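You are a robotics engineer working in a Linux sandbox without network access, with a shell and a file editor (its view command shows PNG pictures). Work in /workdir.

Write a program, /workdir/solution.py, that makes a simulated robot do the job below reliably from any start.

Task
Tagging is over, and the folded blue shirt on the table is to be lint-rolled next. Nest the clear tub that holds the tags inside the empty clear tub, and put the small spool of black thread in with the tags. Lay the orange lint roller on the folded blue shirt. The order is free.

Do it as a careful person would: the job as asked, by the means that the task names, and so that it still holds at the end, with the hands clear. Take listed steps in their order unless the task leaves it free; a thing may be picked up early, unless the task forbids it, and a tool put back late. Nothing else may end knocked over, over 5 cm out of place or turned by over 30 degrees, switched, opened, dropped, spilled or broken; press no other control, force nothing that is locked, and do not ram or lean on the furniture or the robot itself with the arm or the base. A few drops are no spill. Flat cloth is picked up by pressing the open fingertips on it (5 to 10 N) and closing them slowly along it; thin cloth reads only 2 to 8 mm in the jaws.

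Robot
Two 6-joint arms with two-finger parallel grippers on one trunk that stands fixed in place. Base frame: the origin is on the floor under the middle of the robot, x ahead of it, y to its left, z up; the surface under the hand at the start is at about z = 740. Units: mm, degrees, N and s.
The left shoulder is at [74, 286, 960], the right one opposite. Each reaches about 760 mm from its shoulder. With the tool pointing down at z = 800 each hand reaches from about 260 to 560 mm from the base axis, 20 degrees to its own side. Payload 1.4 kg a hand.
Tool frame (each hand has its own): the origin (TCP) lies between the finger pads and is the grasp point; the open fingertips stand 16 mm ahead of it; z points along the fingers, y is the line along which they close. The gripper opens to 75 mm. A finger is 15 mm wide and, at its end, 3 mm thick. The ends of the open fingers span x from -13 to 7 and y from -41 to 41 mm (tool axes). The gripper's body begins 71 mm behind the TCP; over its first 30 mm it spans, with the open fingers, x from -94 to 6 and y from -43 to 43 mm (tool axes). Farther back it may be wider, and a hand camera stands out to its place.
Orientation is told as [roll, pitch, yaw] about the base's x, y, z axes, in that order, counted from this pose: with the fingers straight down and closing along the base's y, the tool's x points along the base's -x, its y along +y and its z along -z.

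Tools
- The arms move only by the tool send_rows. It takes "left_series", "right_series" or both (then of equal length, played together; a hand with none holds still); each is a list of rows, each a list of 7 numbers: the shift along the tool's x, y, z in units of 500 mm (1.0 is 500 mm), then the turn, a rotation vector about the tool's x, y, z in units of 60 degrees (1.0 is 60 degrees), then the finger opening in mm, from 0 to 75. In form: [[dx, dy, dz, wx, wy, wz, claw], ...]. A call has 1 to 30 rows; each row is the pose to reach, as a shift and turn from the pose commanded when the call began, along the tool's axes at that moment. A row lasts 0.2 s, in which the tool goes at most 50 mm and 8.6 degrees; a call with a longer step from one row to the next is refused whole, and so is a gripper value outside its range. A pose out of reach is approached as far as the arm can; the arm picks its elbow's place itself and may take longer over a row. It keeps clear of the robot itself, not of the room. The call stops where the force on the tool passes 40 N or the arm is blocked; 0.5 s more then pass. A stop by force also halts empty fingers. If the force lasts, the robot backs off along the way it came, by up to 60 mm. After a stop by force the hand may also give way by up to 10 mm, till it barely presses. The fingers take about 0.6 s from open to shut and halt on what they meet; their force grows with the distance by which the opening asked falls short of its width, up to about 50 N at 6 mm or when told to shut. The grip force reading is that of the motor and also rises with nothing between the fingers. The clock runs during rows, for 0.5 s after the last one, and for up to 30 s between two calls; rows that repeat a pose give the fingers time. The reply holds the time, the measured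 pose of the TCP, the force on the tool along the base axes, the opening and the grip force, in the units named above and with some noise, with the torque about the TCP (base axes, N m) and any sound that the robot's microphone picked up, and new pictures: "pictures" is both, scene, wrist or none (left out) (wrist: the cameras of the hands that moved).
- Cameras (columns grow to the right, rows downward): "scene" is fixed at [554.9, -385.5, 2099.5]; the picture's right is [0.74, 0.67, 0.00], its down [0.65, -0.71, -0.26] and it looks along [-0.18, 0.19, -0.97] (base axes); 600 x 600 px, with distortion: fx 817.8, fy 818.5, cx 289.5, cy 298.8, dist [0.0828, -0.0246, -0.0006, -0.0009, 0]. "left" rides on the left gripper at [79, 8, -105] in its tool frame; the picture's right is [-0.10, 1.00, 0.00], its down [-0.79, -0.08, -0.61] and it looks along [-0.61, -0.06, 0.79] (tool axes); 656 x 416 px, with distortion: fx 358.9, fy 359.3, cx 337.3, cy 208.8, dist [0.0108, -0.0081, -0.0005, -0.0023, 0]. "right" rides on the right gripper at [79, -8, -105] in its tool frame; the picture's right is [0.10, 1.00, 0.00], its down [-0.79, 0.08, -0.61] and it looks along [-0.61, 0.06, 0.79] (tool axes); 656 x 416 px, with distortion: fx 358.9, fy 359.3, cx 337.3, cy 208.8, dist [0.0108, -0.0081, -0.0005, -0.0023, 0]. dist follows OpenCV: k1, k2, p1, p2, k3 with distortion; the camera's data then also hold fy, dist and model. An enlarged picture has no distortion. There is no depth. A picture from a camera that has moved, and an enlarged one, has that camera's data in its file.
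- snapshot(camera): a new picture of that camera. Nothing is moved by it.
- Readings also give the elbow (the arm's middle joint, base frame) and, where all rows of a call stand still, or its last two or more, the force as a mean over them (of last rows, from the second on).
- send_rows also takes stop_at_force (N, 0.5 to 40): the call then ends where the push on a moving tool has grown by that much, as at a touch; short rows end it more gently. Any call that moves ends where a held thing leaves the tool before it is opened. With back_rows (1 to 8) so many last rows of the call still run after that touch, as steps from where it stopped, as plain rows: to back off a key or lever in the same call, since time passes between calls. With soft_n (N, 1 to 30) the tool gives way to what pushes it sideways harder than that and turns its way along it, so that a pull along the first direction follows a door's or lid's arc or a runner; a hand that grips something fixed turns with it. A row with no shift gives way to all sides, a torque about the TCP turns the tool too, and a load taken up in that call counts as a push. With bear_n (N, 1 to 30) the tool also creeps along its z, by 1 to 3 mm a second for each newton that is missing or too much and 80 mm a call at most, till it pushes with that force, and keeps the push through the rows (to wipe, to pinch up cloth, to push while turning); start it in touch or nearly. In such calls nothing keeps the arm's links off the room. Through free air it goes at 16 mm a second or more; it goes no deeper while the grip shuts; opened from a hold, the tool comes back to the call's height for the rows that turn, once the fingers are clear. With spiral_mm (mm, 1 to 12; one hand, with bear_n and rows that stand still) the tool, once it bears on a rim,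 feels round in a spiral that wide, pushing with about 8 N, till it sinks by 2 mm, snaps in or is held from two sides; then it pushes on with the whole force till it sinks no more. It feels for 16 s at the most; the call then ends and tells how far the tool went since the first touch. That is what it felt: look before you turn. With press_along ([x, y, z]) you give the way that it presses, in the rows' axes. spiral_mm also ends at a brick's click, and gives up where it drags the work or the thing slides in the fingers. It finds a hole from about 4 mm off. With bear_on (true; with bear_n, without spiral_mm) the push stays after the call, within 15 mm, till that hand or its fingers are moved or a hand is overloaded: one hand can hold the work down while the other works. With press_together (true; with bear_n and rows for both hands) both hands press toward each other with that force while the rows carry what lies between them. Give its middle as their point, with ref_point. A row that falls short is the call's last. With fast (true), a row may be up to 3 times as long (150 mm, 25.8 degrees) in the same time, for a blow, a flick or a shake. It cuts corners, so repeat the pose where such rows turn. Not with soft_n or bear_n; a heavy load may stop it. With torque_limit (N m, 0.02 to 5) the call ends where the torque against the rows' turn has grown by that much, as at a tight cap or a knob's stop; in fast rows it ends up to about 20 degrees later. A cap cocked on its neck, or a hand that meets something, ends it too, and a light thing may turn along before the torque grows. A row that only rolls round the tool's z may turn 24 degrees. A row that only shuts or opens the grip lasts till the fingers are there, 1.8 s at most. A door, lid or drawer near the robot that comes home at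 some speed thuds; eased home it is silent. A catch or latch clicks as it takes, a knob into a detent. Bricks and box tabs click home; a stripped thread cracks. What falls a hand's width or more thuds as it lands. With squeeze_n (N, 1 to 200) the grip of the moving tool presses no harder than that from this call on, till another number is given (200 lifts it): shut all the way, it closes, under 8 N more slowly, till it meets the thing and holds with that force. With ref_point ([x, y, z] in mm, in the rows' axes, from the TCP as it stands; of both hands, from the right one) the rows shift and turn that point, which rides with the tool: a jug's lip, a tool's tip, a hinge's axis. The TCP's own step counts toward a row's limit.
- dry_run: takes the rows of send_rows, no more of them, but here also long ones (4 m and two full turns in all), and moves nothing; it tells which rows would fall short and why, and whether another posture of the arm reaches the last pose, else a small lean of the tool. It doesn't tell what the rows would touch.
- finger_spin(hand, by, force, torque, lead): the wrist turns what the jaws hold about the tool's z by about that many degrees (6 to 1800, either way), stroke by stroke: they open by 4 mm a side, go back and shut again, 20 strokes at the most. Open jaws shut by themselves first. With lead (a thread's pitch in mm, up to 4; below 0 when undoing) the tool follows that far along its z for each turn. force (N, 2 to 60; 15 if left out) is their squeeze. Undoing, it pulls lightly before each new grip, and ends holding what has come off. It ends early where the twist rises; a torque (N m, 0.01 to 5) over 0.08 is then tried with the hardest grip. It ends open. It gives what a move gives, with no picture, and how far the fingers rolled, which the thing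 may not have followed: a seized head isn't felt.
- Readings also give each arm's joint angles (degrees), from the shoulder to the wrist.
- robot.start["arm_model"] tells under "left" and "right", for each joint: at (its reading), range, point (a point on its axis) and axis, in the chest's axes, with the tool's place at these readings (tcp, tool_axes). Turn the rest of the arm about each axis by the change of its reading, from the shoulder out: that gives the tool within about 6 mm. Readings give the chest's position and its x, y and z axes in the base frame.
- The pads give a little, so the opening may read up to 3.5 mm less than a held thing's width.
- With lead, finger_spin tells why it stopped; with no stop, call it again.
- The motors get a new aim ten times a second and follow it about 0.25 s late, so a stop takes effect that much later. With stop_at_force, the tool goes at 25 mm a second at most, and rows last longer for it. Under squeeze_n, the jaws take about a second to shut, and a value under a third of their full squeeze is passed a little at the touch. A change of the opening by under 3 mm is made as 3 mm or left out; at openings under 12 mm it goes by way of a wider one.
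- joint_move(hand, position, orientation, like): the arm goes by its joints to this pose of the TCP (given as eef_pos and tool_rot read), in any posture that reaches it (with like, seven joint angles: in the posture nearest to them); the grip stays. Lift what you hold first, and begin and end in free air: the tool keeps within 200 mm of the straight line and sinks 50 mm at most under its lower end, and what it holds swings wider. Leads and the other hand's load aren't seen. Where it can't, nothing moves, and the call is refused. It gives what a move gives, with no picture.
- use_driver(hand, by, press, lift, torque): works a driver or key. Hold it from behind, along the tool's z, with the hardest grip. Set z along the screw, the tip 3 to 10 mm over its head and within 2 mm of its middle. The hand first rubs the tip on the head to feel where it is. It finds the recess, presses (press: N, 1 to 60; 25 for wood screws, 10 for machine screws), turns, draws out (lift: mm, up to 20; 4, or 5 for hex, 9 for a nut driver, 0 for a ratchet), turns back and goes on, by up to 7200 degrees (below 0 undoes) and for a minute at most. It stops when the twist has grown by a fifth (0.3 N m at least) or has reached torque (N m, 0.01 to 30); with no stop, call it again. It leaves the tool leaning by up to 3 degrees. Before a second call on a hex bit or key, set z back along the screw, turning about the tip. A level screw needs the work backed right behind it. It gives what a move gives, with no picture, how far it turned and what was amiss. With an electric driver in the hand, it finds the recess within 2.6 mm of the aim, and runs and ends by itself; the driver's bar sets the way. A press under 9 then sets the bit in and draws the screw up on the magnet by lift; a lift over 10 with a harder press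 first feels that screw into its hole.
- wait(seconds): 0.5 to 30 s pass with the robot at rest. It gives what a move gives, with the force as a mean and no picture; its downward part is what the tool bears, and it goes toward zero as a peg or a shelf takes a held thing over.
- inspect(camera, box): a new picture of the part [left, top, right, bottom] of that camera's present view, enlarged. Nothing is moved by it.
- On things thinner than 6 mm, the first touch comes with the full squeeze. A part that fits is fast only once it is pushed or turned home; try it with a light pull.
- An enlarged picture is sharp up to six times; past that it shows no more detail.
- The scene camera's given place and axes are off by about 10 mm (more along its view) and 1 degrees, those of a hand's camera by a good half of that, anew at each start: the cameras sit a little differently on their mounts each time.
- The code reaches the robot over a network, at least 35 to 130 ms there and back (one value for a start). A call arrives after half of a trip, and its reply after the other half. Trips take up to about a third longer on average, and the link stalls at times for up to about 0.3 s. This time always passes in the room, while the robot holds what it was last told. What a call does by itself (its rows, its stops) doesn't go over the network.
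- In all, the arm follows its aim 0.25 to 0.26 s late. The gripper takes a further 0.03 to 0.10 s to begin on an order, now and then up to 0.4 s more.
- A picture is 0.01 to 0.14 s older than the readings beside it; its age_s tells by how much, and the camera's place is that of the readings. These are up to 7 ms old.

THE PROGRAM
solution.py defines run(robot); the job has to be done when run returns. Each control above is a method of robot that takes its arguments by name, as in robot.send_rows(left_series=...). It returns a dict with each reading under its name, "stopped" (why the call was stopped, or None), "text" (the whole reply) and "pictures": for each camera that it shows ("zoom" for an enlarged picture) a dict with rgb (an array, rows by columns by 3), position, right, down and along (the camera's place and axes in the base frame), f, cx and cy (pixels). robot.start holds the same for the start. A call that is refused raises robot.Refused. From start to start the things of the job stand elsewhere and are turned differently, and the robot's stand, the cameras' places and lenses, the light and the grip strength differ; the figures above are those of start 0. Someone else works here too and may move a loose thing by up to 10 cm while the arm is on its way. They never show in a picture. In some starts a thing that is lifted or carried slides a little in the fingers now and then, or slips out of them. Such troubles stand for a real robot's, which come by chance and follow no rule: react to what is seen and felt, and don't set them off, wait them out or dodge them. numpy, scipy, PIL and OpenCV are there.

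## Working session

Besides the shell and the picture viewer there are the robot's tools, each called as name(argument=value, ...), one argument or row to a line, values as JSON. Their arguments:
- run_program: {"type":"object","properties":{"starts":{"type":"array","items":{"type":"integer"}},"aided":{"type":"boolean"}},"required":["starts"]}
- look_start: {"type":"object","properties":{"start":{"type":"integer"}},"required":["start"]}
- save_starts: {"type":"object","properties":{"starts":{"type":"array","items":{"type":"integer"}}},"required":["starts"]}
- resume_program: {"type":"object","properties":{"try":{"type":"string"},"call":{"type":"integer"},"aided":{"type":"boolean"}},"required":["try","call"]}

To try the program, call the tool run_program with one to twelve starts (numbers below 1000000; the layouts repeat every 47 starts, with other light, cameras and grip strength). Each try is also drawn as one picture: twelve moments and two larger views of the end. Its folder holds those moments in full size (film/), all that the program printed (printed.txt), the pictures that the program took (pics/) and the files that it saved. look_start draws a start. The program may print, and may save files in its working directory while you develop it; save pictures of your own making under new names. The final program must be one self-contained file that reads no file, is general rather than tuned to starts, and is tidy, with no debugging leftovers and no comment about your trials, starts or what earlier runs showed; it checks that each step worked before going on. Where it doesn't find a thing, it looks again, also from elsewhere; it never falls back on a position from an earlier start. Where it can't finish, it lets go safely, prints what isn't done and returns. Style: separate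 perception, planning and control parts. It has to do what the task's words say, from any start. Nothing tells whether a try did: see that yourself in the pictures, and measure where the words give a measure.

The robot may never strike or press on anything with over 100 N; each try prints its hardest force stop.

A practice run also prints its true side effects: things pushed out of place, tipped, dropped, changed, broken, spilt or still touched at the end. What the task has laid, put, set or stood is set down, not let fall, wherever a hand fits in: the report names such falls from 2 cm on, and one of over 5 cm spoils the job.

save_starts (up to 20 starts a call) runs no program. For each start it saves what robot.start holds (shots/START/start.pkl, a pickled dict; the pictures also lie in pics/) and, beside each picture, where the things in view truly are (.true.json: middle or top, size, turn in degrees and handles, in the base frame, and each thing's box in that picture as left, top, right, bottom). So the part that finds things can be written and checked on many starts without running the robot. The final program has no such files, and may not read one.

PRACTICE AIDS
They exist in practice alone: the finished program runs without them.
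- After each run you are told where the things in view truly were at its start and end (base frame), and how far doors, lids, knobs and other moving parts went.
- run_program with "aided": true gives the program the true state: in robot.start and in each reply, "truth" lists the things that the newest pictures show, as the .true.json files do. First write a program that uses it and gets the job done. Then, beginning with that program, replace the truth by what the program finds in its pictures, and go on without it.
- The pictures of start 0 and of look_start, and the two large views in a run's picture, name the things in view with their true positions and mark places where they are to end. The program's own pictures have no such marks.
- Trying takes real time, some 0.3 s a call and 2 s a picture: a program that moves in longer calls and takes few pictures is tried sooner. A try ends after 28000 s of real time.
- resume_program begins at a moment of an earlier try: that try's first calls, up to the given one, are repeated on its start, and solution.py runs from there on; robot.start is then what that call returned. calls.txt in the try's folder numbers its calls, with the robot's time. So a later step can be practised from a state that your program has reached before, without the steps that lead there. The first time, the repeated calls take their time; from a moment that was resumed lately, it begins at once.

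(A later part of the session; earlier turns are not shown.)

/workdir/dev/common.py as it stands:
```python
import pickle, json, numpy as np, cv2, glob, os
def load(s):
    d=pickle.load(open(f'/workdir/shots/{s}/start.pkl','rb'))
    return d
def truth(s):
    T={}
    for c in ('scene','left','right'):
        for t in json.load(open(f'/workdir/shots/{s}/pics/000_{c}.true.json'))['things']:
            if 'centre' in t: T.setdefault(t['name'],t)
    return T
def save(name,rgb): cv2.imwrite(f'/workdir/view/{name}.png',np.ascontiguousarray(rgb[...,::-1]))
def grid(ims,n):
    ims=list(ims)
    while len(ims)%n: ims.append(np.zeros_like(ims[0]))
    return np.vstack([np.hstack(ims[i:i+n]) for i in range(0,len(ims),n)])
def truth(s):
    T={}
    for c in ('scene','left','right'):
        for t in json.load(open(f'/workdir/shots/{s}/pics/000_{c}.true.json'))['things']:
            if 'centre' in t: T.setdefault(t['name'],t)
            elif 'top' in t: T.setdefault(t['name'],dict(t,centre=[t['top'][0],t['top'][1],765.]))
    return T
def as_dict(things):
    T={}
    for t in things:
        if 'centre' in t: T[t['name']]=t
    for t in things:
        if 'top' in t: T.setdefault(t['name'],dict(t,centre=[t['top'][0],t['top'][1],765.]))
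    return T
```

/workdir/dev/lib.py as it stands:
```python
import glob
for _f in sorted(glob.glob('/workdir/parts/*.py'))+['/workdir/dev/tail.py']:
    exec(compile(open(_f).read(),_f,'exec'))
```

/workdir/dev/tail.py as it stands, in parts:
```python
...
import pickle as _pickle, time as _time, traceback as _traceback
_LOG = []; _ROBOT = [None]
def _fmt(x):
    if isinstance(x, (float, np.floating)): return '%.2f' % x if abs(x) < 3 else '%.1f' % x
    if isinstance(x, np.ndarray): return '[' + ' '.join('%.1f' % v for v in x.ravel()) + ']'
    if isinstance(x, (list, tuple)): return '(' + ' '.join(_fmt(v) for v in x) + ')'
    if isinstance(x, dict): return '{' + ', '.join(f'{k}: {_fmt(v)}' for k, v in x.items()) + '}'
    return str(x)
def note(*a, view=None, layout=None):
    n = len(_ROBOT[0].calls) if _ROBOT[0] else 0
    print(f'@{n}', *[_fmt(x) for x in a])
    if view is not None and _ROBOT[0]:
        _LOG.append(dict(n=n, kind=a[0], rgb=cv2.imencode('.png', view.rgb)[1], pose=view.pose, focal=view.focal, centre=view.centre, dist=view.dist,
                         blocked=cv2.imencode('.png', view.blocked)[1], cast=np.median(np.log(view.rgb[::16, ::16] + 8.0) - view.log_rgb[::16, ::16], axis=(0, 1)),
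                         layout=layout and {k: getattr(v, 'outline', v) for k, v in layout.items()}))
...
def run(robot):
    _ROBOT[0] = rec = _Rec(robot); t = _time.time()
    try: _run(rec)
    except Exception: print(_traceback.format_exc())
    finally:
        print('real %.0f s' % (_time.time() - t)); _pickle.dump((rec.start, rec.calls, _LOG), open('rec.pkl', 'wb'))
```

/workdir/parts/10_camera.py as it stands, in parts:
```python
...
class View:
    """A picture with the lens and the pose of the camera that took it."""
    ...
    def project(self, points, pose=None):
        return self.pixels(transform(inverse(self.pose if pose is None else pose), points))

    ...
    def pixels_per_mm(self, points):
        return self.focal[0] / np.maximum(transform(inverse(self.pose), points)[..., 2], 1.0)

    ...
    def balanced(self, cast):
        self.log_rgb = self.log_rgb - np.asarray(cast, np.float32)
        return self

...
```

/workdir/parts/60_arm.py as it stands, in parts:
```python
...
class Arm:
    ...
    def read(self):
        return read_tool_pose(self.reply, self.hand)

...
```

run_program(
  starts=[0,7],
)

```text
start 0: the program ran to its end; ended at 224 s after 181 calls; force stops 0; side effects: none; picture: runs/008_start0/film.png
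truly, at the start (base frame, mm): tag tub middle [369.0, -82.0, 765.0], turned 87.0 degrees; lower plastic tub top [417.0, 193.0, 742.0], turned 118.0 degrees; thread spool middle [317.0, -341.0, 761.0], turned -66.0 degrees; tag tub top [369.0, -82.0, 742.0], turned 87.0 degrees; lint roller middle [576.0, -113.0, 763.0], turned -179.0 degrees; folded blue shirt middle [403.0, -481.0, 742.0], its own corners [[510.0, -437.0, 741.0], [518.0, -489.0, 741.0], [484.0, -393.0, 742.0], [508.0, -538.0, 743.0]], 30% lying open; tag string middle [333.0, -49.0, 748.0]; hank of tag string middle [314.0, -88.0, 753.0]; bare black tag card middle [353.0, -70.0, 746.0], turned 86.0 degrees; bare black tag card middle [351.0, -70.0, 745.0], turned 90.0 degrees; strung brown hang tag middle [358.0, -82.0, 747.0], turned -8.0 degrees; bare black tag card middle [381.0, -71.0, 743.0], turned 88.0 degrees; strung black hang tag middle [392.0, -83.0, 747.0], turned 173.0 degrees; tag string middle [412.0, -113.0, 746.0]; lower plastic tub middle [417.0, 193.0, 765.0], turned 118.0 degrees; length of tag string middle [430.0, -79.0, 744.0]
truly, at the end (base frame, mm): tag tub middle [420.0, 188.0, 781.0], turned 117.0 degrees; lower plastic tub top [420.0, 187.0, 742.0], turned 117.0 degrees; thread spool middle [424.0, 185.0, 785.0], turned -41.0 degrees; tag tub top [420.0, 188.0, 758.0], turned 117.0 degrees; lint roller middle [399.0, -472.0, 766.0], turned 98.0 degrees; folded blue shirt middle [403.0, -480.0, 742.0], its own corners [[510.0, -436.0, 741.0], [518.0, -488.0, 741.0], [484.0, -393.0, 742.0], [508.0, -537.0, 743.0]], 30% lying open; sticky roll middle [315.0, -485.0, 767.0], turned to -7.6 degrees (shut 0.0, open 360.0); shirt button middle [350.0, -489.0, 744.0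], turned -80.0 degrees
truly, parts that move: sticky roll turns from 0 (shut) to 360 (open) degrees: -5.9 at the start, -8.3 to -5.9 on the way, -7.6 at the end; kitchen scale tare button slides from 0 (shut) to 2 (open) mm: -0 at the start, -0 to -0 on the way, -0 at the end
[427.1 156.0] 740.5 0.47 0.46 0.52 0.30
@125 layout {tag tub: [404.3 190.8 737.1], spool: [405.0 198.0 766.4], roller: [566.6 -198.1 732.5], shirt: ([419.6 -512.8] False), empty tub: [403.9 190.9 737.1]} (True False False)
@125 plan tag tub left False 0.00 5.5 tilt 13.0 [402.7 213.2 796.8] [427.2 156.7 756.0] (867.0)
@128 look left (0.86 0.86) [0.0 0.2 -0.8] 0.52 5
@128 confirm tag tub [0.2 1.3 0.0] 0.30 0.63 0.59
@130 look left (0.82 0.84) [0.6 1.2 0.4] 0.03 5
@130 confirm tag tub [0.5 -0.1 0.0] 0.18 0.60 0.59
@132   move [-0.5 -0.1 -0.5] 0.16
@133   move [-0.8 -0.0 -0.1] 0.17
@134 gap 6.0 (-0.20 0.60 1.20)
@135 gap 5.8 (-2.40 -0.60 -3.0)
@136 look left (0.78 0.81) [-0.9 -1.3 -0.4] 0.41 5
@136 held [6.7 -2.5 -4.6] [1.3 0.5 0.5] 0.74 0.42
@137 gap 5.8 (4.5 0.90 -0.80)
@138 look left (0.85 0.86) [-0.2 1.8 0.3] 0.18 5
@138 held [-3.0 -0.7 17.8] [-4.4 0.4 0.2] 0.88 0.35
@138 confirm empty tub [-16.0 -6.0 0.0] 0.22 0.14 0.52
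@139   move [-2.4 1.3 -2.8] 0.61
@140   move [0.5 0.7 0.1] 0.41
@141 down [1.3 -1.5 0.6] 6.0 (0.10 0.20 2.40)
@154 tub [430.0 152.0] 737.3 0.49 0.44 0.46 0.29
@154 spool (([432.8 150.6 785.3] True 0.95) ([397.5 126.0 785.3] True 0.42) ([464.0 156.7 778.0] False 0.41))
@154 roller ([596.2 -229.6] 0.94 0.29)
@154 layout {tag tub: [405.9 186.2 752.7], empty tub: [405.6 186.3 736.7], spool: [410.0 183.8 782.0], roller: [566.2 -198.9 732.3], shirt: ([419.6 -512.8] False)} (True True False)
@154 plan roller right False 0.73 26.0 tilt 16.2 [593.9 -137.9 767.9] [335.9 -527.6 744.0] (800.0 800.0 800.0 800.0 800.0 800.0 800.0)
@157 look right (0.89 0.86) [-0.7 0.3 -2.7] 0.51 3
@157 confirm roller [12.4 10.0 0.0] 6.0 0.00 0.00
@157 handle 0.27
@159 look right (0.88 0.86) [-0.5 0.5 0.3] 0.15 3
@159 confirm roller [-0.2 -0.6 0.0] 0.67 1.00 0.11
@159 handle 0.29
@161   move [2.0 0.1 -1.3] 0.36
@162   move [-0.6 -0.1 -0.6] 0.36
@163 gap 25.5 (-6.5 -3.0 0.70)
@164 gap 25.5 (-4.2 -1.30 -2.60)
@165 look right (0.90 0.86) [0.1 -1.8 -2.3] 0.25 3
@166 gap 25.5 (2.90 -1.10 -2.90)
@167   move [-1.0 -0.2 -2.2] 0.11
@168 down [-1.3 2.0 -2.9] 25.5 (0.60 -0.10 3.5)
@181 tub [430.0 152.0] 737.5 0.49 0.45 0.45 0.29
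@181 spool (([432.8 150.6 785.3] True 0.95) ([464.0 156.7 778.0] False 0.43) ([429.2 132.9 778.0] False 0.42))
@181 roller ([333.5 -524.7] 0.97 0.30)
@181 layout {tag tub: [406.8 187.1 752.7], empty tub: [406.5 187.1 736.7], spool: [410.9 184.6 781.9], roller: [299.9 -488.8 735.9], shirt: ([419.8 -512.4] False)} (True True True)
The job is done.
real 702 s

start 7: the program ran to its end; ended at 496 s after 367 calls; force stops 0; side effects: none; picture: runs/008_start7/film.png
truly, at the start (base frame, mm): tag tub middle [426.0, -126.0, 765.0], turned 72.0 degrees; lower plastic tub top [412.0, 87.0, 742.0], turned -151.0 degrees; thread spool middle [311.0, -366.0, 761.0], turned 32.0 degrees; tag tub top [426.0, -126.0, 742.0], turned 72.0 degrees; lint roller middle [716.0, -126.0, 763.0], turned 149.0 degrees; folded blue shirt middle [453.0, -531.0, 742.0], its own corners [[560.0, -487.0, 741.0], [568.0, -539.0, 741.0], [534.0, -443.0, 742.0], [558.0, -588.0, 743.0]], 30% lying open; lower plastic tub middle [412.0, 87.0, 765.0], turned -151.0 degrees; hank of tag string middle [371.0, -118.0, 753.0]; tag string middle [400.0, -85.0, 748.0]; strung brown hang tag middle [415.0, -123.0, 747.0], turned -23.0 degrees; tag string middle [460.0, -166.0, 746.0]; bare black tag card middle [413.0, -110.0, 746.0], turned 71.0 degrees; bare black tag card middle [411.0, -109.0, 745.0], turned 74.0 degrees; strung black hang tag middle [448.0, -133.0, 747.0], turned 157.0 degrees; bare black tag card middle [441.0, -119.0, 743.0], turned 72.0 degrees; length of tag string middle [485.0, -140.0, 744.0]
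truly, at the end (base frame, mm): tag tub middle [403.0, 83.0, 781.0], turned 26.0 degrees; lower plastic tub top [404.0, 84.0, 742.0], turned -154.0 degrees; thread spool middle [392.0, 90.0, 785.0], turned -18.0 degrees; tag tub top [403.0, 83.0, 758.0], turned 26.0 degrees; lint roller middle [453.0, -528.0, 766.0], turned 105.0 degrees; folded blue shirt middle [453.0, -532.0, 742.0], its own corners [[559.0, -487.0, 741.0], [568.0, -539.0, 741.0], [534.0, -443.0, 742.0], [558.0, -588.0, 743.0]], 29% lying open; sticky roll middle [370.0, -550.0, 767.0], turned to -4.7 degrees (shut 0.0, open 360.0); shirt button middle [401.0, -542.0, 744.0], turned -80.0 degrees
truly, parts that move: sticky roll turns from 0 (shut) to 360 (open) degrees: -5.9 at the start, -5.9 to 3.4 on the way, -4.7 at the end
b [418.2 88.9] 743.7 0.52 0.52 0.28 0.33
@309 spool (([406.7 98.8 769.3] True 0.97) ([417.4 55.3 762.0] False 0.41) ([374.5 88.9 762.0] False 0.37))
@309 roller ([378.0 -548.8] 0.84 0.30)
@311 look right (0.76 0.79) [-0.1 -1.3 -0.3] 0.34 5
@313 look right (0.76 0.78) [1.7 -0.3 1.0] 0.16 5
@315 look right (0.70 0.73) [-2.3 -1.9 1.8] 0.66 5
@315 tub [417.6 88.4] 742.3 0.54 0.52 0.15 0.15
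@317 look right (0.81 0.83) [1.0 3.2 -1.9] 0.32 5
@317 tub [418.2 89.1] 738.1 0.55 0.56 0.66 0.28
@318 layout {tag tub: [420.9 88.1 736.9], spool: [409.6 97.8 766.3], roller: [379.5 -549.6 733.5], shirt: ([465.7 -527.6] True), empty tub: [420.2 88.1 736.9]} (True False True)
@318 plan tag tub left False 0.00 5.5 tilt 13.0 [365.0 57.3 796.8] [417.5 88.9 756.0] (867.0)
@321 look left (0.72 0.68) [-0.4 -0.9 1.1] 0.35 5
@321 confirm tag tub [0.2 0.3 0.0] 0.40 0.65 0.57
@323 look left (0.63 0.64) [0.9 1.0 -0.1] 0.13 5
@323 confirm tag tub [-0.1 0.2 0.0] 0.15 0.70 0.56
@325   move [-1.1 1.9 -1.6] 0.42
@326   move [-1.9 0.9 -1.1] 0.43
@327   move [-0.5 0.5 -1.5] 0.16
@328 gap 5.7 (-3.4 1.70 1.50)
@329 gap 5.7 (-0.70 0.30 -2.30)
@330 look left (0.75 0.79) [0.0 -0.1 -1.0] 0.18 5
@330 held [-0.1 0.6 0.9] [-2.5 -0.5 0.1] 0.87 0.43
@331 gap 5.7 (4.2 -3.1 -1.40)
@332 look left (0.79 0.78) [5.4 0.2 -0.4] 2.48 5
@332 held [-1.2 -0.0 0.6] [-0.3 0.3 -0.2] 0.87 0.43
@332 confirm empty tub [9.1 -11.6 0.0] 0.19 0.25 0.51
@333   move [-2.3 -1.3 -1.0] 0.42
@334   move [1.3 -2.4 0.9] 0.54
@335   move [0.5 -1.0 2.3] 0.39
@336 down [-1.3 0.6 -3.5] 5.7 (0.20 -0.40 0.60)
@349 tub [411.6 88.3] 743.8 0.56 0.55 0.35 0.33
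@349 spool (([398.5 99.2 769.3] True 0.97) ([368.2 88.8 762.0] False 0.46) ([456.4 65.6 762.0] False 0.40))
@349 roller ([378.0 -548.8] 0.85 0.30)
@358 tub [411.6 88.3] 743.7 0.57 0.56 0.33 0.33
@358 spool (([398.5 99.2 769.3] True 0.97) ([368.3 88.6 762.0] False 0.47) ([456.4 65.6 762.0] False 0.40))
@358 roller ([378.0 -548.8] 0.84 0.30)
@360 look right (0.74 0.79) [-0.2 -1.0 0.2] 0.29 5
@362 look right (0.75 0.77) [1.0 -0.6 -0.1] 0.16 5
@364 look right (0.61 0.66) [-1.3 -0.4 1.4] 0.38 5
@364 tub [410.8 86.9] 740.7 0.57 0.56 0.17 0.16
@366 look right (0.79 0.82) [0.2 1.8 -0.6] 0.38 5
@366 tub [411.7 88.5] 740.8 0.46 0.47 0.64 0.30
@367 layout {tag tub: [414.1 87.5 736.4], spool: [401.2 98.3 765.9], roller: [379.4 -549.5 733.4], shirt: ([465.7 -527.6] True), empty tub: [413.8 87.5 736.4]} (True False True)
Not done, or not seen to be done: nest the tag tub in the empty tub.
real 1334 s
```

```bash
cd /workdir
python3 - <<'EOF'
p='/workdir/dev/tail.py'; s=open(p).read()
s=s.replace("    print(f'@{n}', *[_fmt(x) for x in a])","    print(f'@{n}', *[_fmt(x) for x in a], file=_OUT[0], flush=True)").replace("_ROBOT = [None]","_ROBOT = [None]; _OUT = [None]").replace("t = _time.time()\n    try","t = _time.time(); _OUT[0] = open('log.txt', 'w')\n    try")
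s=s.replace("print('real %.0f s' % (_time.time() - t))","print('real %.0f s, cpu %.0f s' % (_time.time() - t, _time.process_time()))")
open(p,'w').write(s)
EOF
cat > dev/rec.py <<'EOF'
import sys,time; sys.path.insert(0,'/workdir/dev')
from common import *
from lib import *
np.set_printoptions(precision=1,suppress=True,linewidth=200)
def draw(im,v,P,c,r=12):
    for p in v.project(P):
        if np.all(np.abs(p)<5000): cv2.circle(im,(int(p[0]*16),int(p[1]*16)),r,c,-1,cv2.LINE_AA,4)
def view_of(e):
    v=View(dict(rgb=cv2.imdecode(e['rgb'],1),f=e['focal'][0],fy=e['focal'][1],cx=e['centre'][0],cy=e['centre'][1],dist=e['dist'],right=e['pose'][:3,0],down=e['pose'][:3,1],along=e['pose'][:3,2],position=e['pose'][:3,3]))
    v.blocked=cv2.imdecode(e['blocked'],0); v.n=e['n']; v.layout=e['layout']; return v.balanced(e['cast'])
def rec(name): return pickle.load(open(f'/workdir/runs/{name}/rec.pkl','rb'))
def crop(v,P,half,size=440,im=None):
    c=v.project(P); s=size/(2*half*float(v.pixels_per_mm(P)))
    return cv2.warpAffine(v.rgb if im is None else im,np.array([[s,0,size/2-s*c[0]],[0,s,size/2-s*c[1]]]),(size,size),flags=cv2.INTER_CUBIC)
EOF
cat > dev/t19.py <<'EOF'
from rec import *
ims=[]
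for name in ('008_start0','008_start7'):
    st,calls,L=rec(name); S=[view_of(e) for e in L if e['kind']=='layout']; print([v.n for v in S])
    for v in (S[0],S[-1]):
        P=v.layout['empty tub']; ims.append(crop(v,P[:3,3]+[0,0,40],115,520))
save('a',grid(ims,2))
EOF
cd dev && python3 t19.py; cut -c1-200 ../runs/008_start0/printed.txt | head -60
```

```text
[11, 39, 71, 125, 154, 181]
[11, 43, 76, 124, 172, 221, 270, 318, 367]
@11 tub [382.7 -116.9] 740.7 0.87 0.87 0.25 0.34
@11 tub [426.9 157.5] 737.0 0.70 0.65 0.16 0.00
@11 spool (([334.0 -378.2 761.3] True 0.90) ([424.1 -127.2 762.0] False 0.49) ([335.9 -126.1 769.3] True 0.47))
@11 roller ([596.2 -229.6] 0.94 0.30)
@11 look left (0.78 0.78) [12.9 -30.0 -0.2] 3.4 1
@11 look right (0.79 0.73) [-1.1 -2.6 1.0] 1.13 1
@11 layout {tag tub: [370.5 -81.0 739.4], empty tub: [419.1 192.6 739.4], spool: [317.6 -341.6 760.8], roller: [582.2 -197.3 739.7], shirt: ([419.6 -512.8] False)} (False False False)
@11 plan spool right False 0.00 28.0 tilt 0.00 [331.0 -378.2 767.3] [382.7 -116.9 769.3] (799.0 800.0 839.0 839.0 839.0)
@14 look right (0.88 0.85) [3.0 2.0 2.6] 1.12 2
@14 confirm spool [0.9 -0.4 0.0] 0.31 0.87 1.00
@16 look right (0.82 0.81) [0.2 0.7 1.2] 0.22 3
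@16 confirm spool [-0.1 -0.0 0.0] 0.31 0.86 1.00
@18   move [-2.1 0.7 -1.2] 0.60
@19   move [-0.6 0.7 -0.8] 0.31
@20 gap 24.6 (0.00 0.60 1.10)
@21 gap 24.6 (-0.20 0.20 -2.60)
@22 look right (0.93 0.89) [0.2 -0.6 -0.1] 0.35 3
@23 gap 24.6 (-4.5 -3.8 0.00)
@24 look right (0.92 0.89) [4.2 -1.8 -4.2] 1.21 3
@24 confirm tag tub [0.2 -0.8 0.0] 0.44 0.93 0.55
@25   move [0.1 0.0 -1.0] 0.28
@26 down [-0.8 -0.3 -2.7] 24.6 (-1.00 -0.50 1.20)
@39 tub [382.7 -116.9] 740.8 0.86 0.86 0.25 0.34
@39 tub [426.9 157.5] 737.3 0.70 0.63 0.17 0.00
@39 spool (([383.2 -117.8 769.3] True 0.99) ([336.5 -124.7 769.3] True 0.58) ([419.6 -152.3 762.0] False 0.47))
@39 roller ([596.2 -229.6] 0.94 0.29)
@39 layout {tag tub: [360.8 -82.5 739.3], empty tub: [410.6 190.9 740.0], spool: [361.6 -83.5 768.6], roller: [571.9 -199.6 737.2], shirt: ([419.6 -512.8] False)} (True False False)
@39 plan tag tub left False 0.06 5.5 tilt 13.0 [389.2 -55.4 796.8] [426.9 157.5 756.0] (866.0 868.0 868.0 868.0 868.0)
@42 look left (0.87 0.88) [-1.1 1.3 -0.8] 0.55 2
@42 confirm tag tub [0.1 -0.5 0.0] 0.80 0.84 0.61
@44 look left (0.84 0.86) [0.4 0.0 -0.1] 0.15 3
@44 confirm tag tub [-0.2 0.1 0.0] 0.08 0.80 0.59
@46   move [1.1 1.1 -0.4] 0.25
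@47   move [-1.3 0.8 -1.6] 0.47
@48   move [1.7 0.7 -2.1] 0.51
@49   move [0.0 0.8 -1.7] 0.21
@50 gap 4.6 (4.0 -2.70 0.60)
@51 gap 4.6 (-2.20 2.10 -2.30)
@52 look left (0.83 0.86) [1.0 1.3 -1.4] 0.42 3
@52 held [-3.8 -2.0 -5.0] [-2.3 1.3 1.1] 0.87 0.40
@53 gap 4.6 (3.6 -1.70 -1.40)
@54 look left (0.87 0.87) [3.3 -5.9 3.3] 0.73 3
@54 held [1.4 1.6 3.2] [2.0 -0.8 -0.7] 0.87 0.41
@54 confirm empty tub [-2.5 -0.7 0.0] 0.03 0.28 0.54
@55 gap 4.6 (-3.5 2.80 -1.30)
@56   move [-0.7 0.5 -2.8] 0.21
@57   move [-0.1 1.6 0.1] 0.35
@58 down [0.2 -1.0 0.2] 4.6 (-0.10 1.10 2.80)
Trouble: the empty tub isn't seen where it was.
@71 tub [382.6 -113.6] 740.7 0.87 0.86 0.22 0.34
@71 tub [426.8 157.5] 737.2 0.71 0.64 0.17 0.00
@71 spool (([383.1 -115.4 769.3] True 0.97) ([336.6 -122.0 769.3] True 0.55) ([419.2 -149.4 762.0] False 0.49))
@71 roller ([596.2 -229.6] 0.94 0.30)
@71 layout {tag tub: [359.4 -78.3 738.7], empty tub: [406.6 192.2 738.6], spool: [360.2 -80.2 768.0], roller: [571.7 -196.7 735.9], shirt: ([419.6 -512.8] False)} (True False False)
@71 plan tag tub left False 0.06 5.5 tilt 13.0 [389.5 -52.1 796.8] [426.8 157.5 756.0] (866.0 868.0 868.0 868.0 868.0)
@74 look left (0.86 0.88) [-1.3 2.3 -1.3] 0.30 4
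@74 confirm tag tub [0.1 -0.6 0.0] 0.83 0.84 0.60
@76 look left (0.84 0.87) [0.2 0.1 -0.1] 0.10 5
@76 confirm tag tub [0.1 0.3 0.0] 0.11 0.81 0.59
@78   move [0.9 0.6 0.1] 0.30
```

View /workdir/view/a.png

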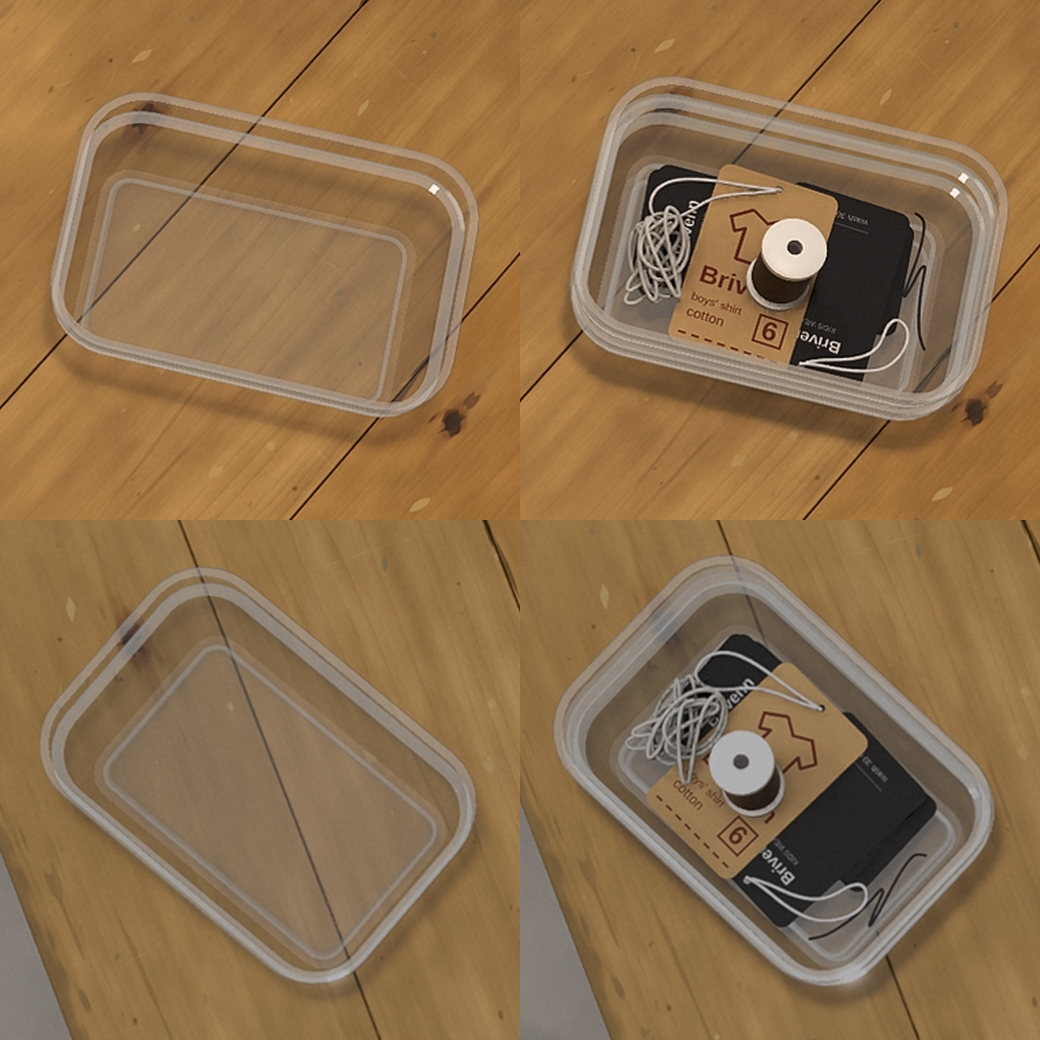

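```bash
cd /workdir && cat build.sh && wc -l parts/* dev/* && cat parts/00_head.py parts/10_camera.py
```

```text
#!/bin/sh
# dev build: parts + recorder; "final" strips the note() lines
cd /workdir
if [ "$1" = final ]; then cat parts/*.py | grep -vE '^\s*(if [^:]*: )?note\(|# dev$' > solution.py; else cat parts/*.py dev/tail.py > solution.py; fi
python3 -m py_compile solution.py && wc -l solution.py
      102 parts/00_head.py
      140 parts/10_camera.py
      179 parts/20_map.py
      139 parts/25_fit.py
       66 parts/28_hand.py
      323 parts/30_things.py
      122 parts/35_layout.py
      147 parts/40_kin.py
      283 parts/50_plan.py
      136 parts/60_arm.py
      306 parts/70_job.py
        0 dev/__pycache__
       11 dev/cache.py
       29 dev/common.py
    27239 dev/d0.pkl
    11126 dev/d12.pkl
    16179 dev/d3.pkl
     6478 dev/d7.pkl
    14993 dev/d9.pkl
       29 dev/exp.py
       19 dev/lag.py
        3 dev/lib.py
       14 dev/rec.py
        8 dev/t1.py
       13 dev/t10.py
       15 dev/t11.py
       11 dev/t12.py
       22 dev/t13.py
       10 dev/t14.py
       20 dev/t15.py
        8 dev/t16.py
       20 dev/t17.py
       11 dev/t18.py
        7 dev/t19.py
       13 dev/t2.py
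       13 dev/t3.py
       46 dev/t4.py
       32 dev/t5.py
       26 dev/t6.py
       17 dev/t7.py
       26 dev/t8.py
       33 dev/t9.py
       32 dev/tail.py
    78446 totalwc: dev/__pycache__: Is a directory
```

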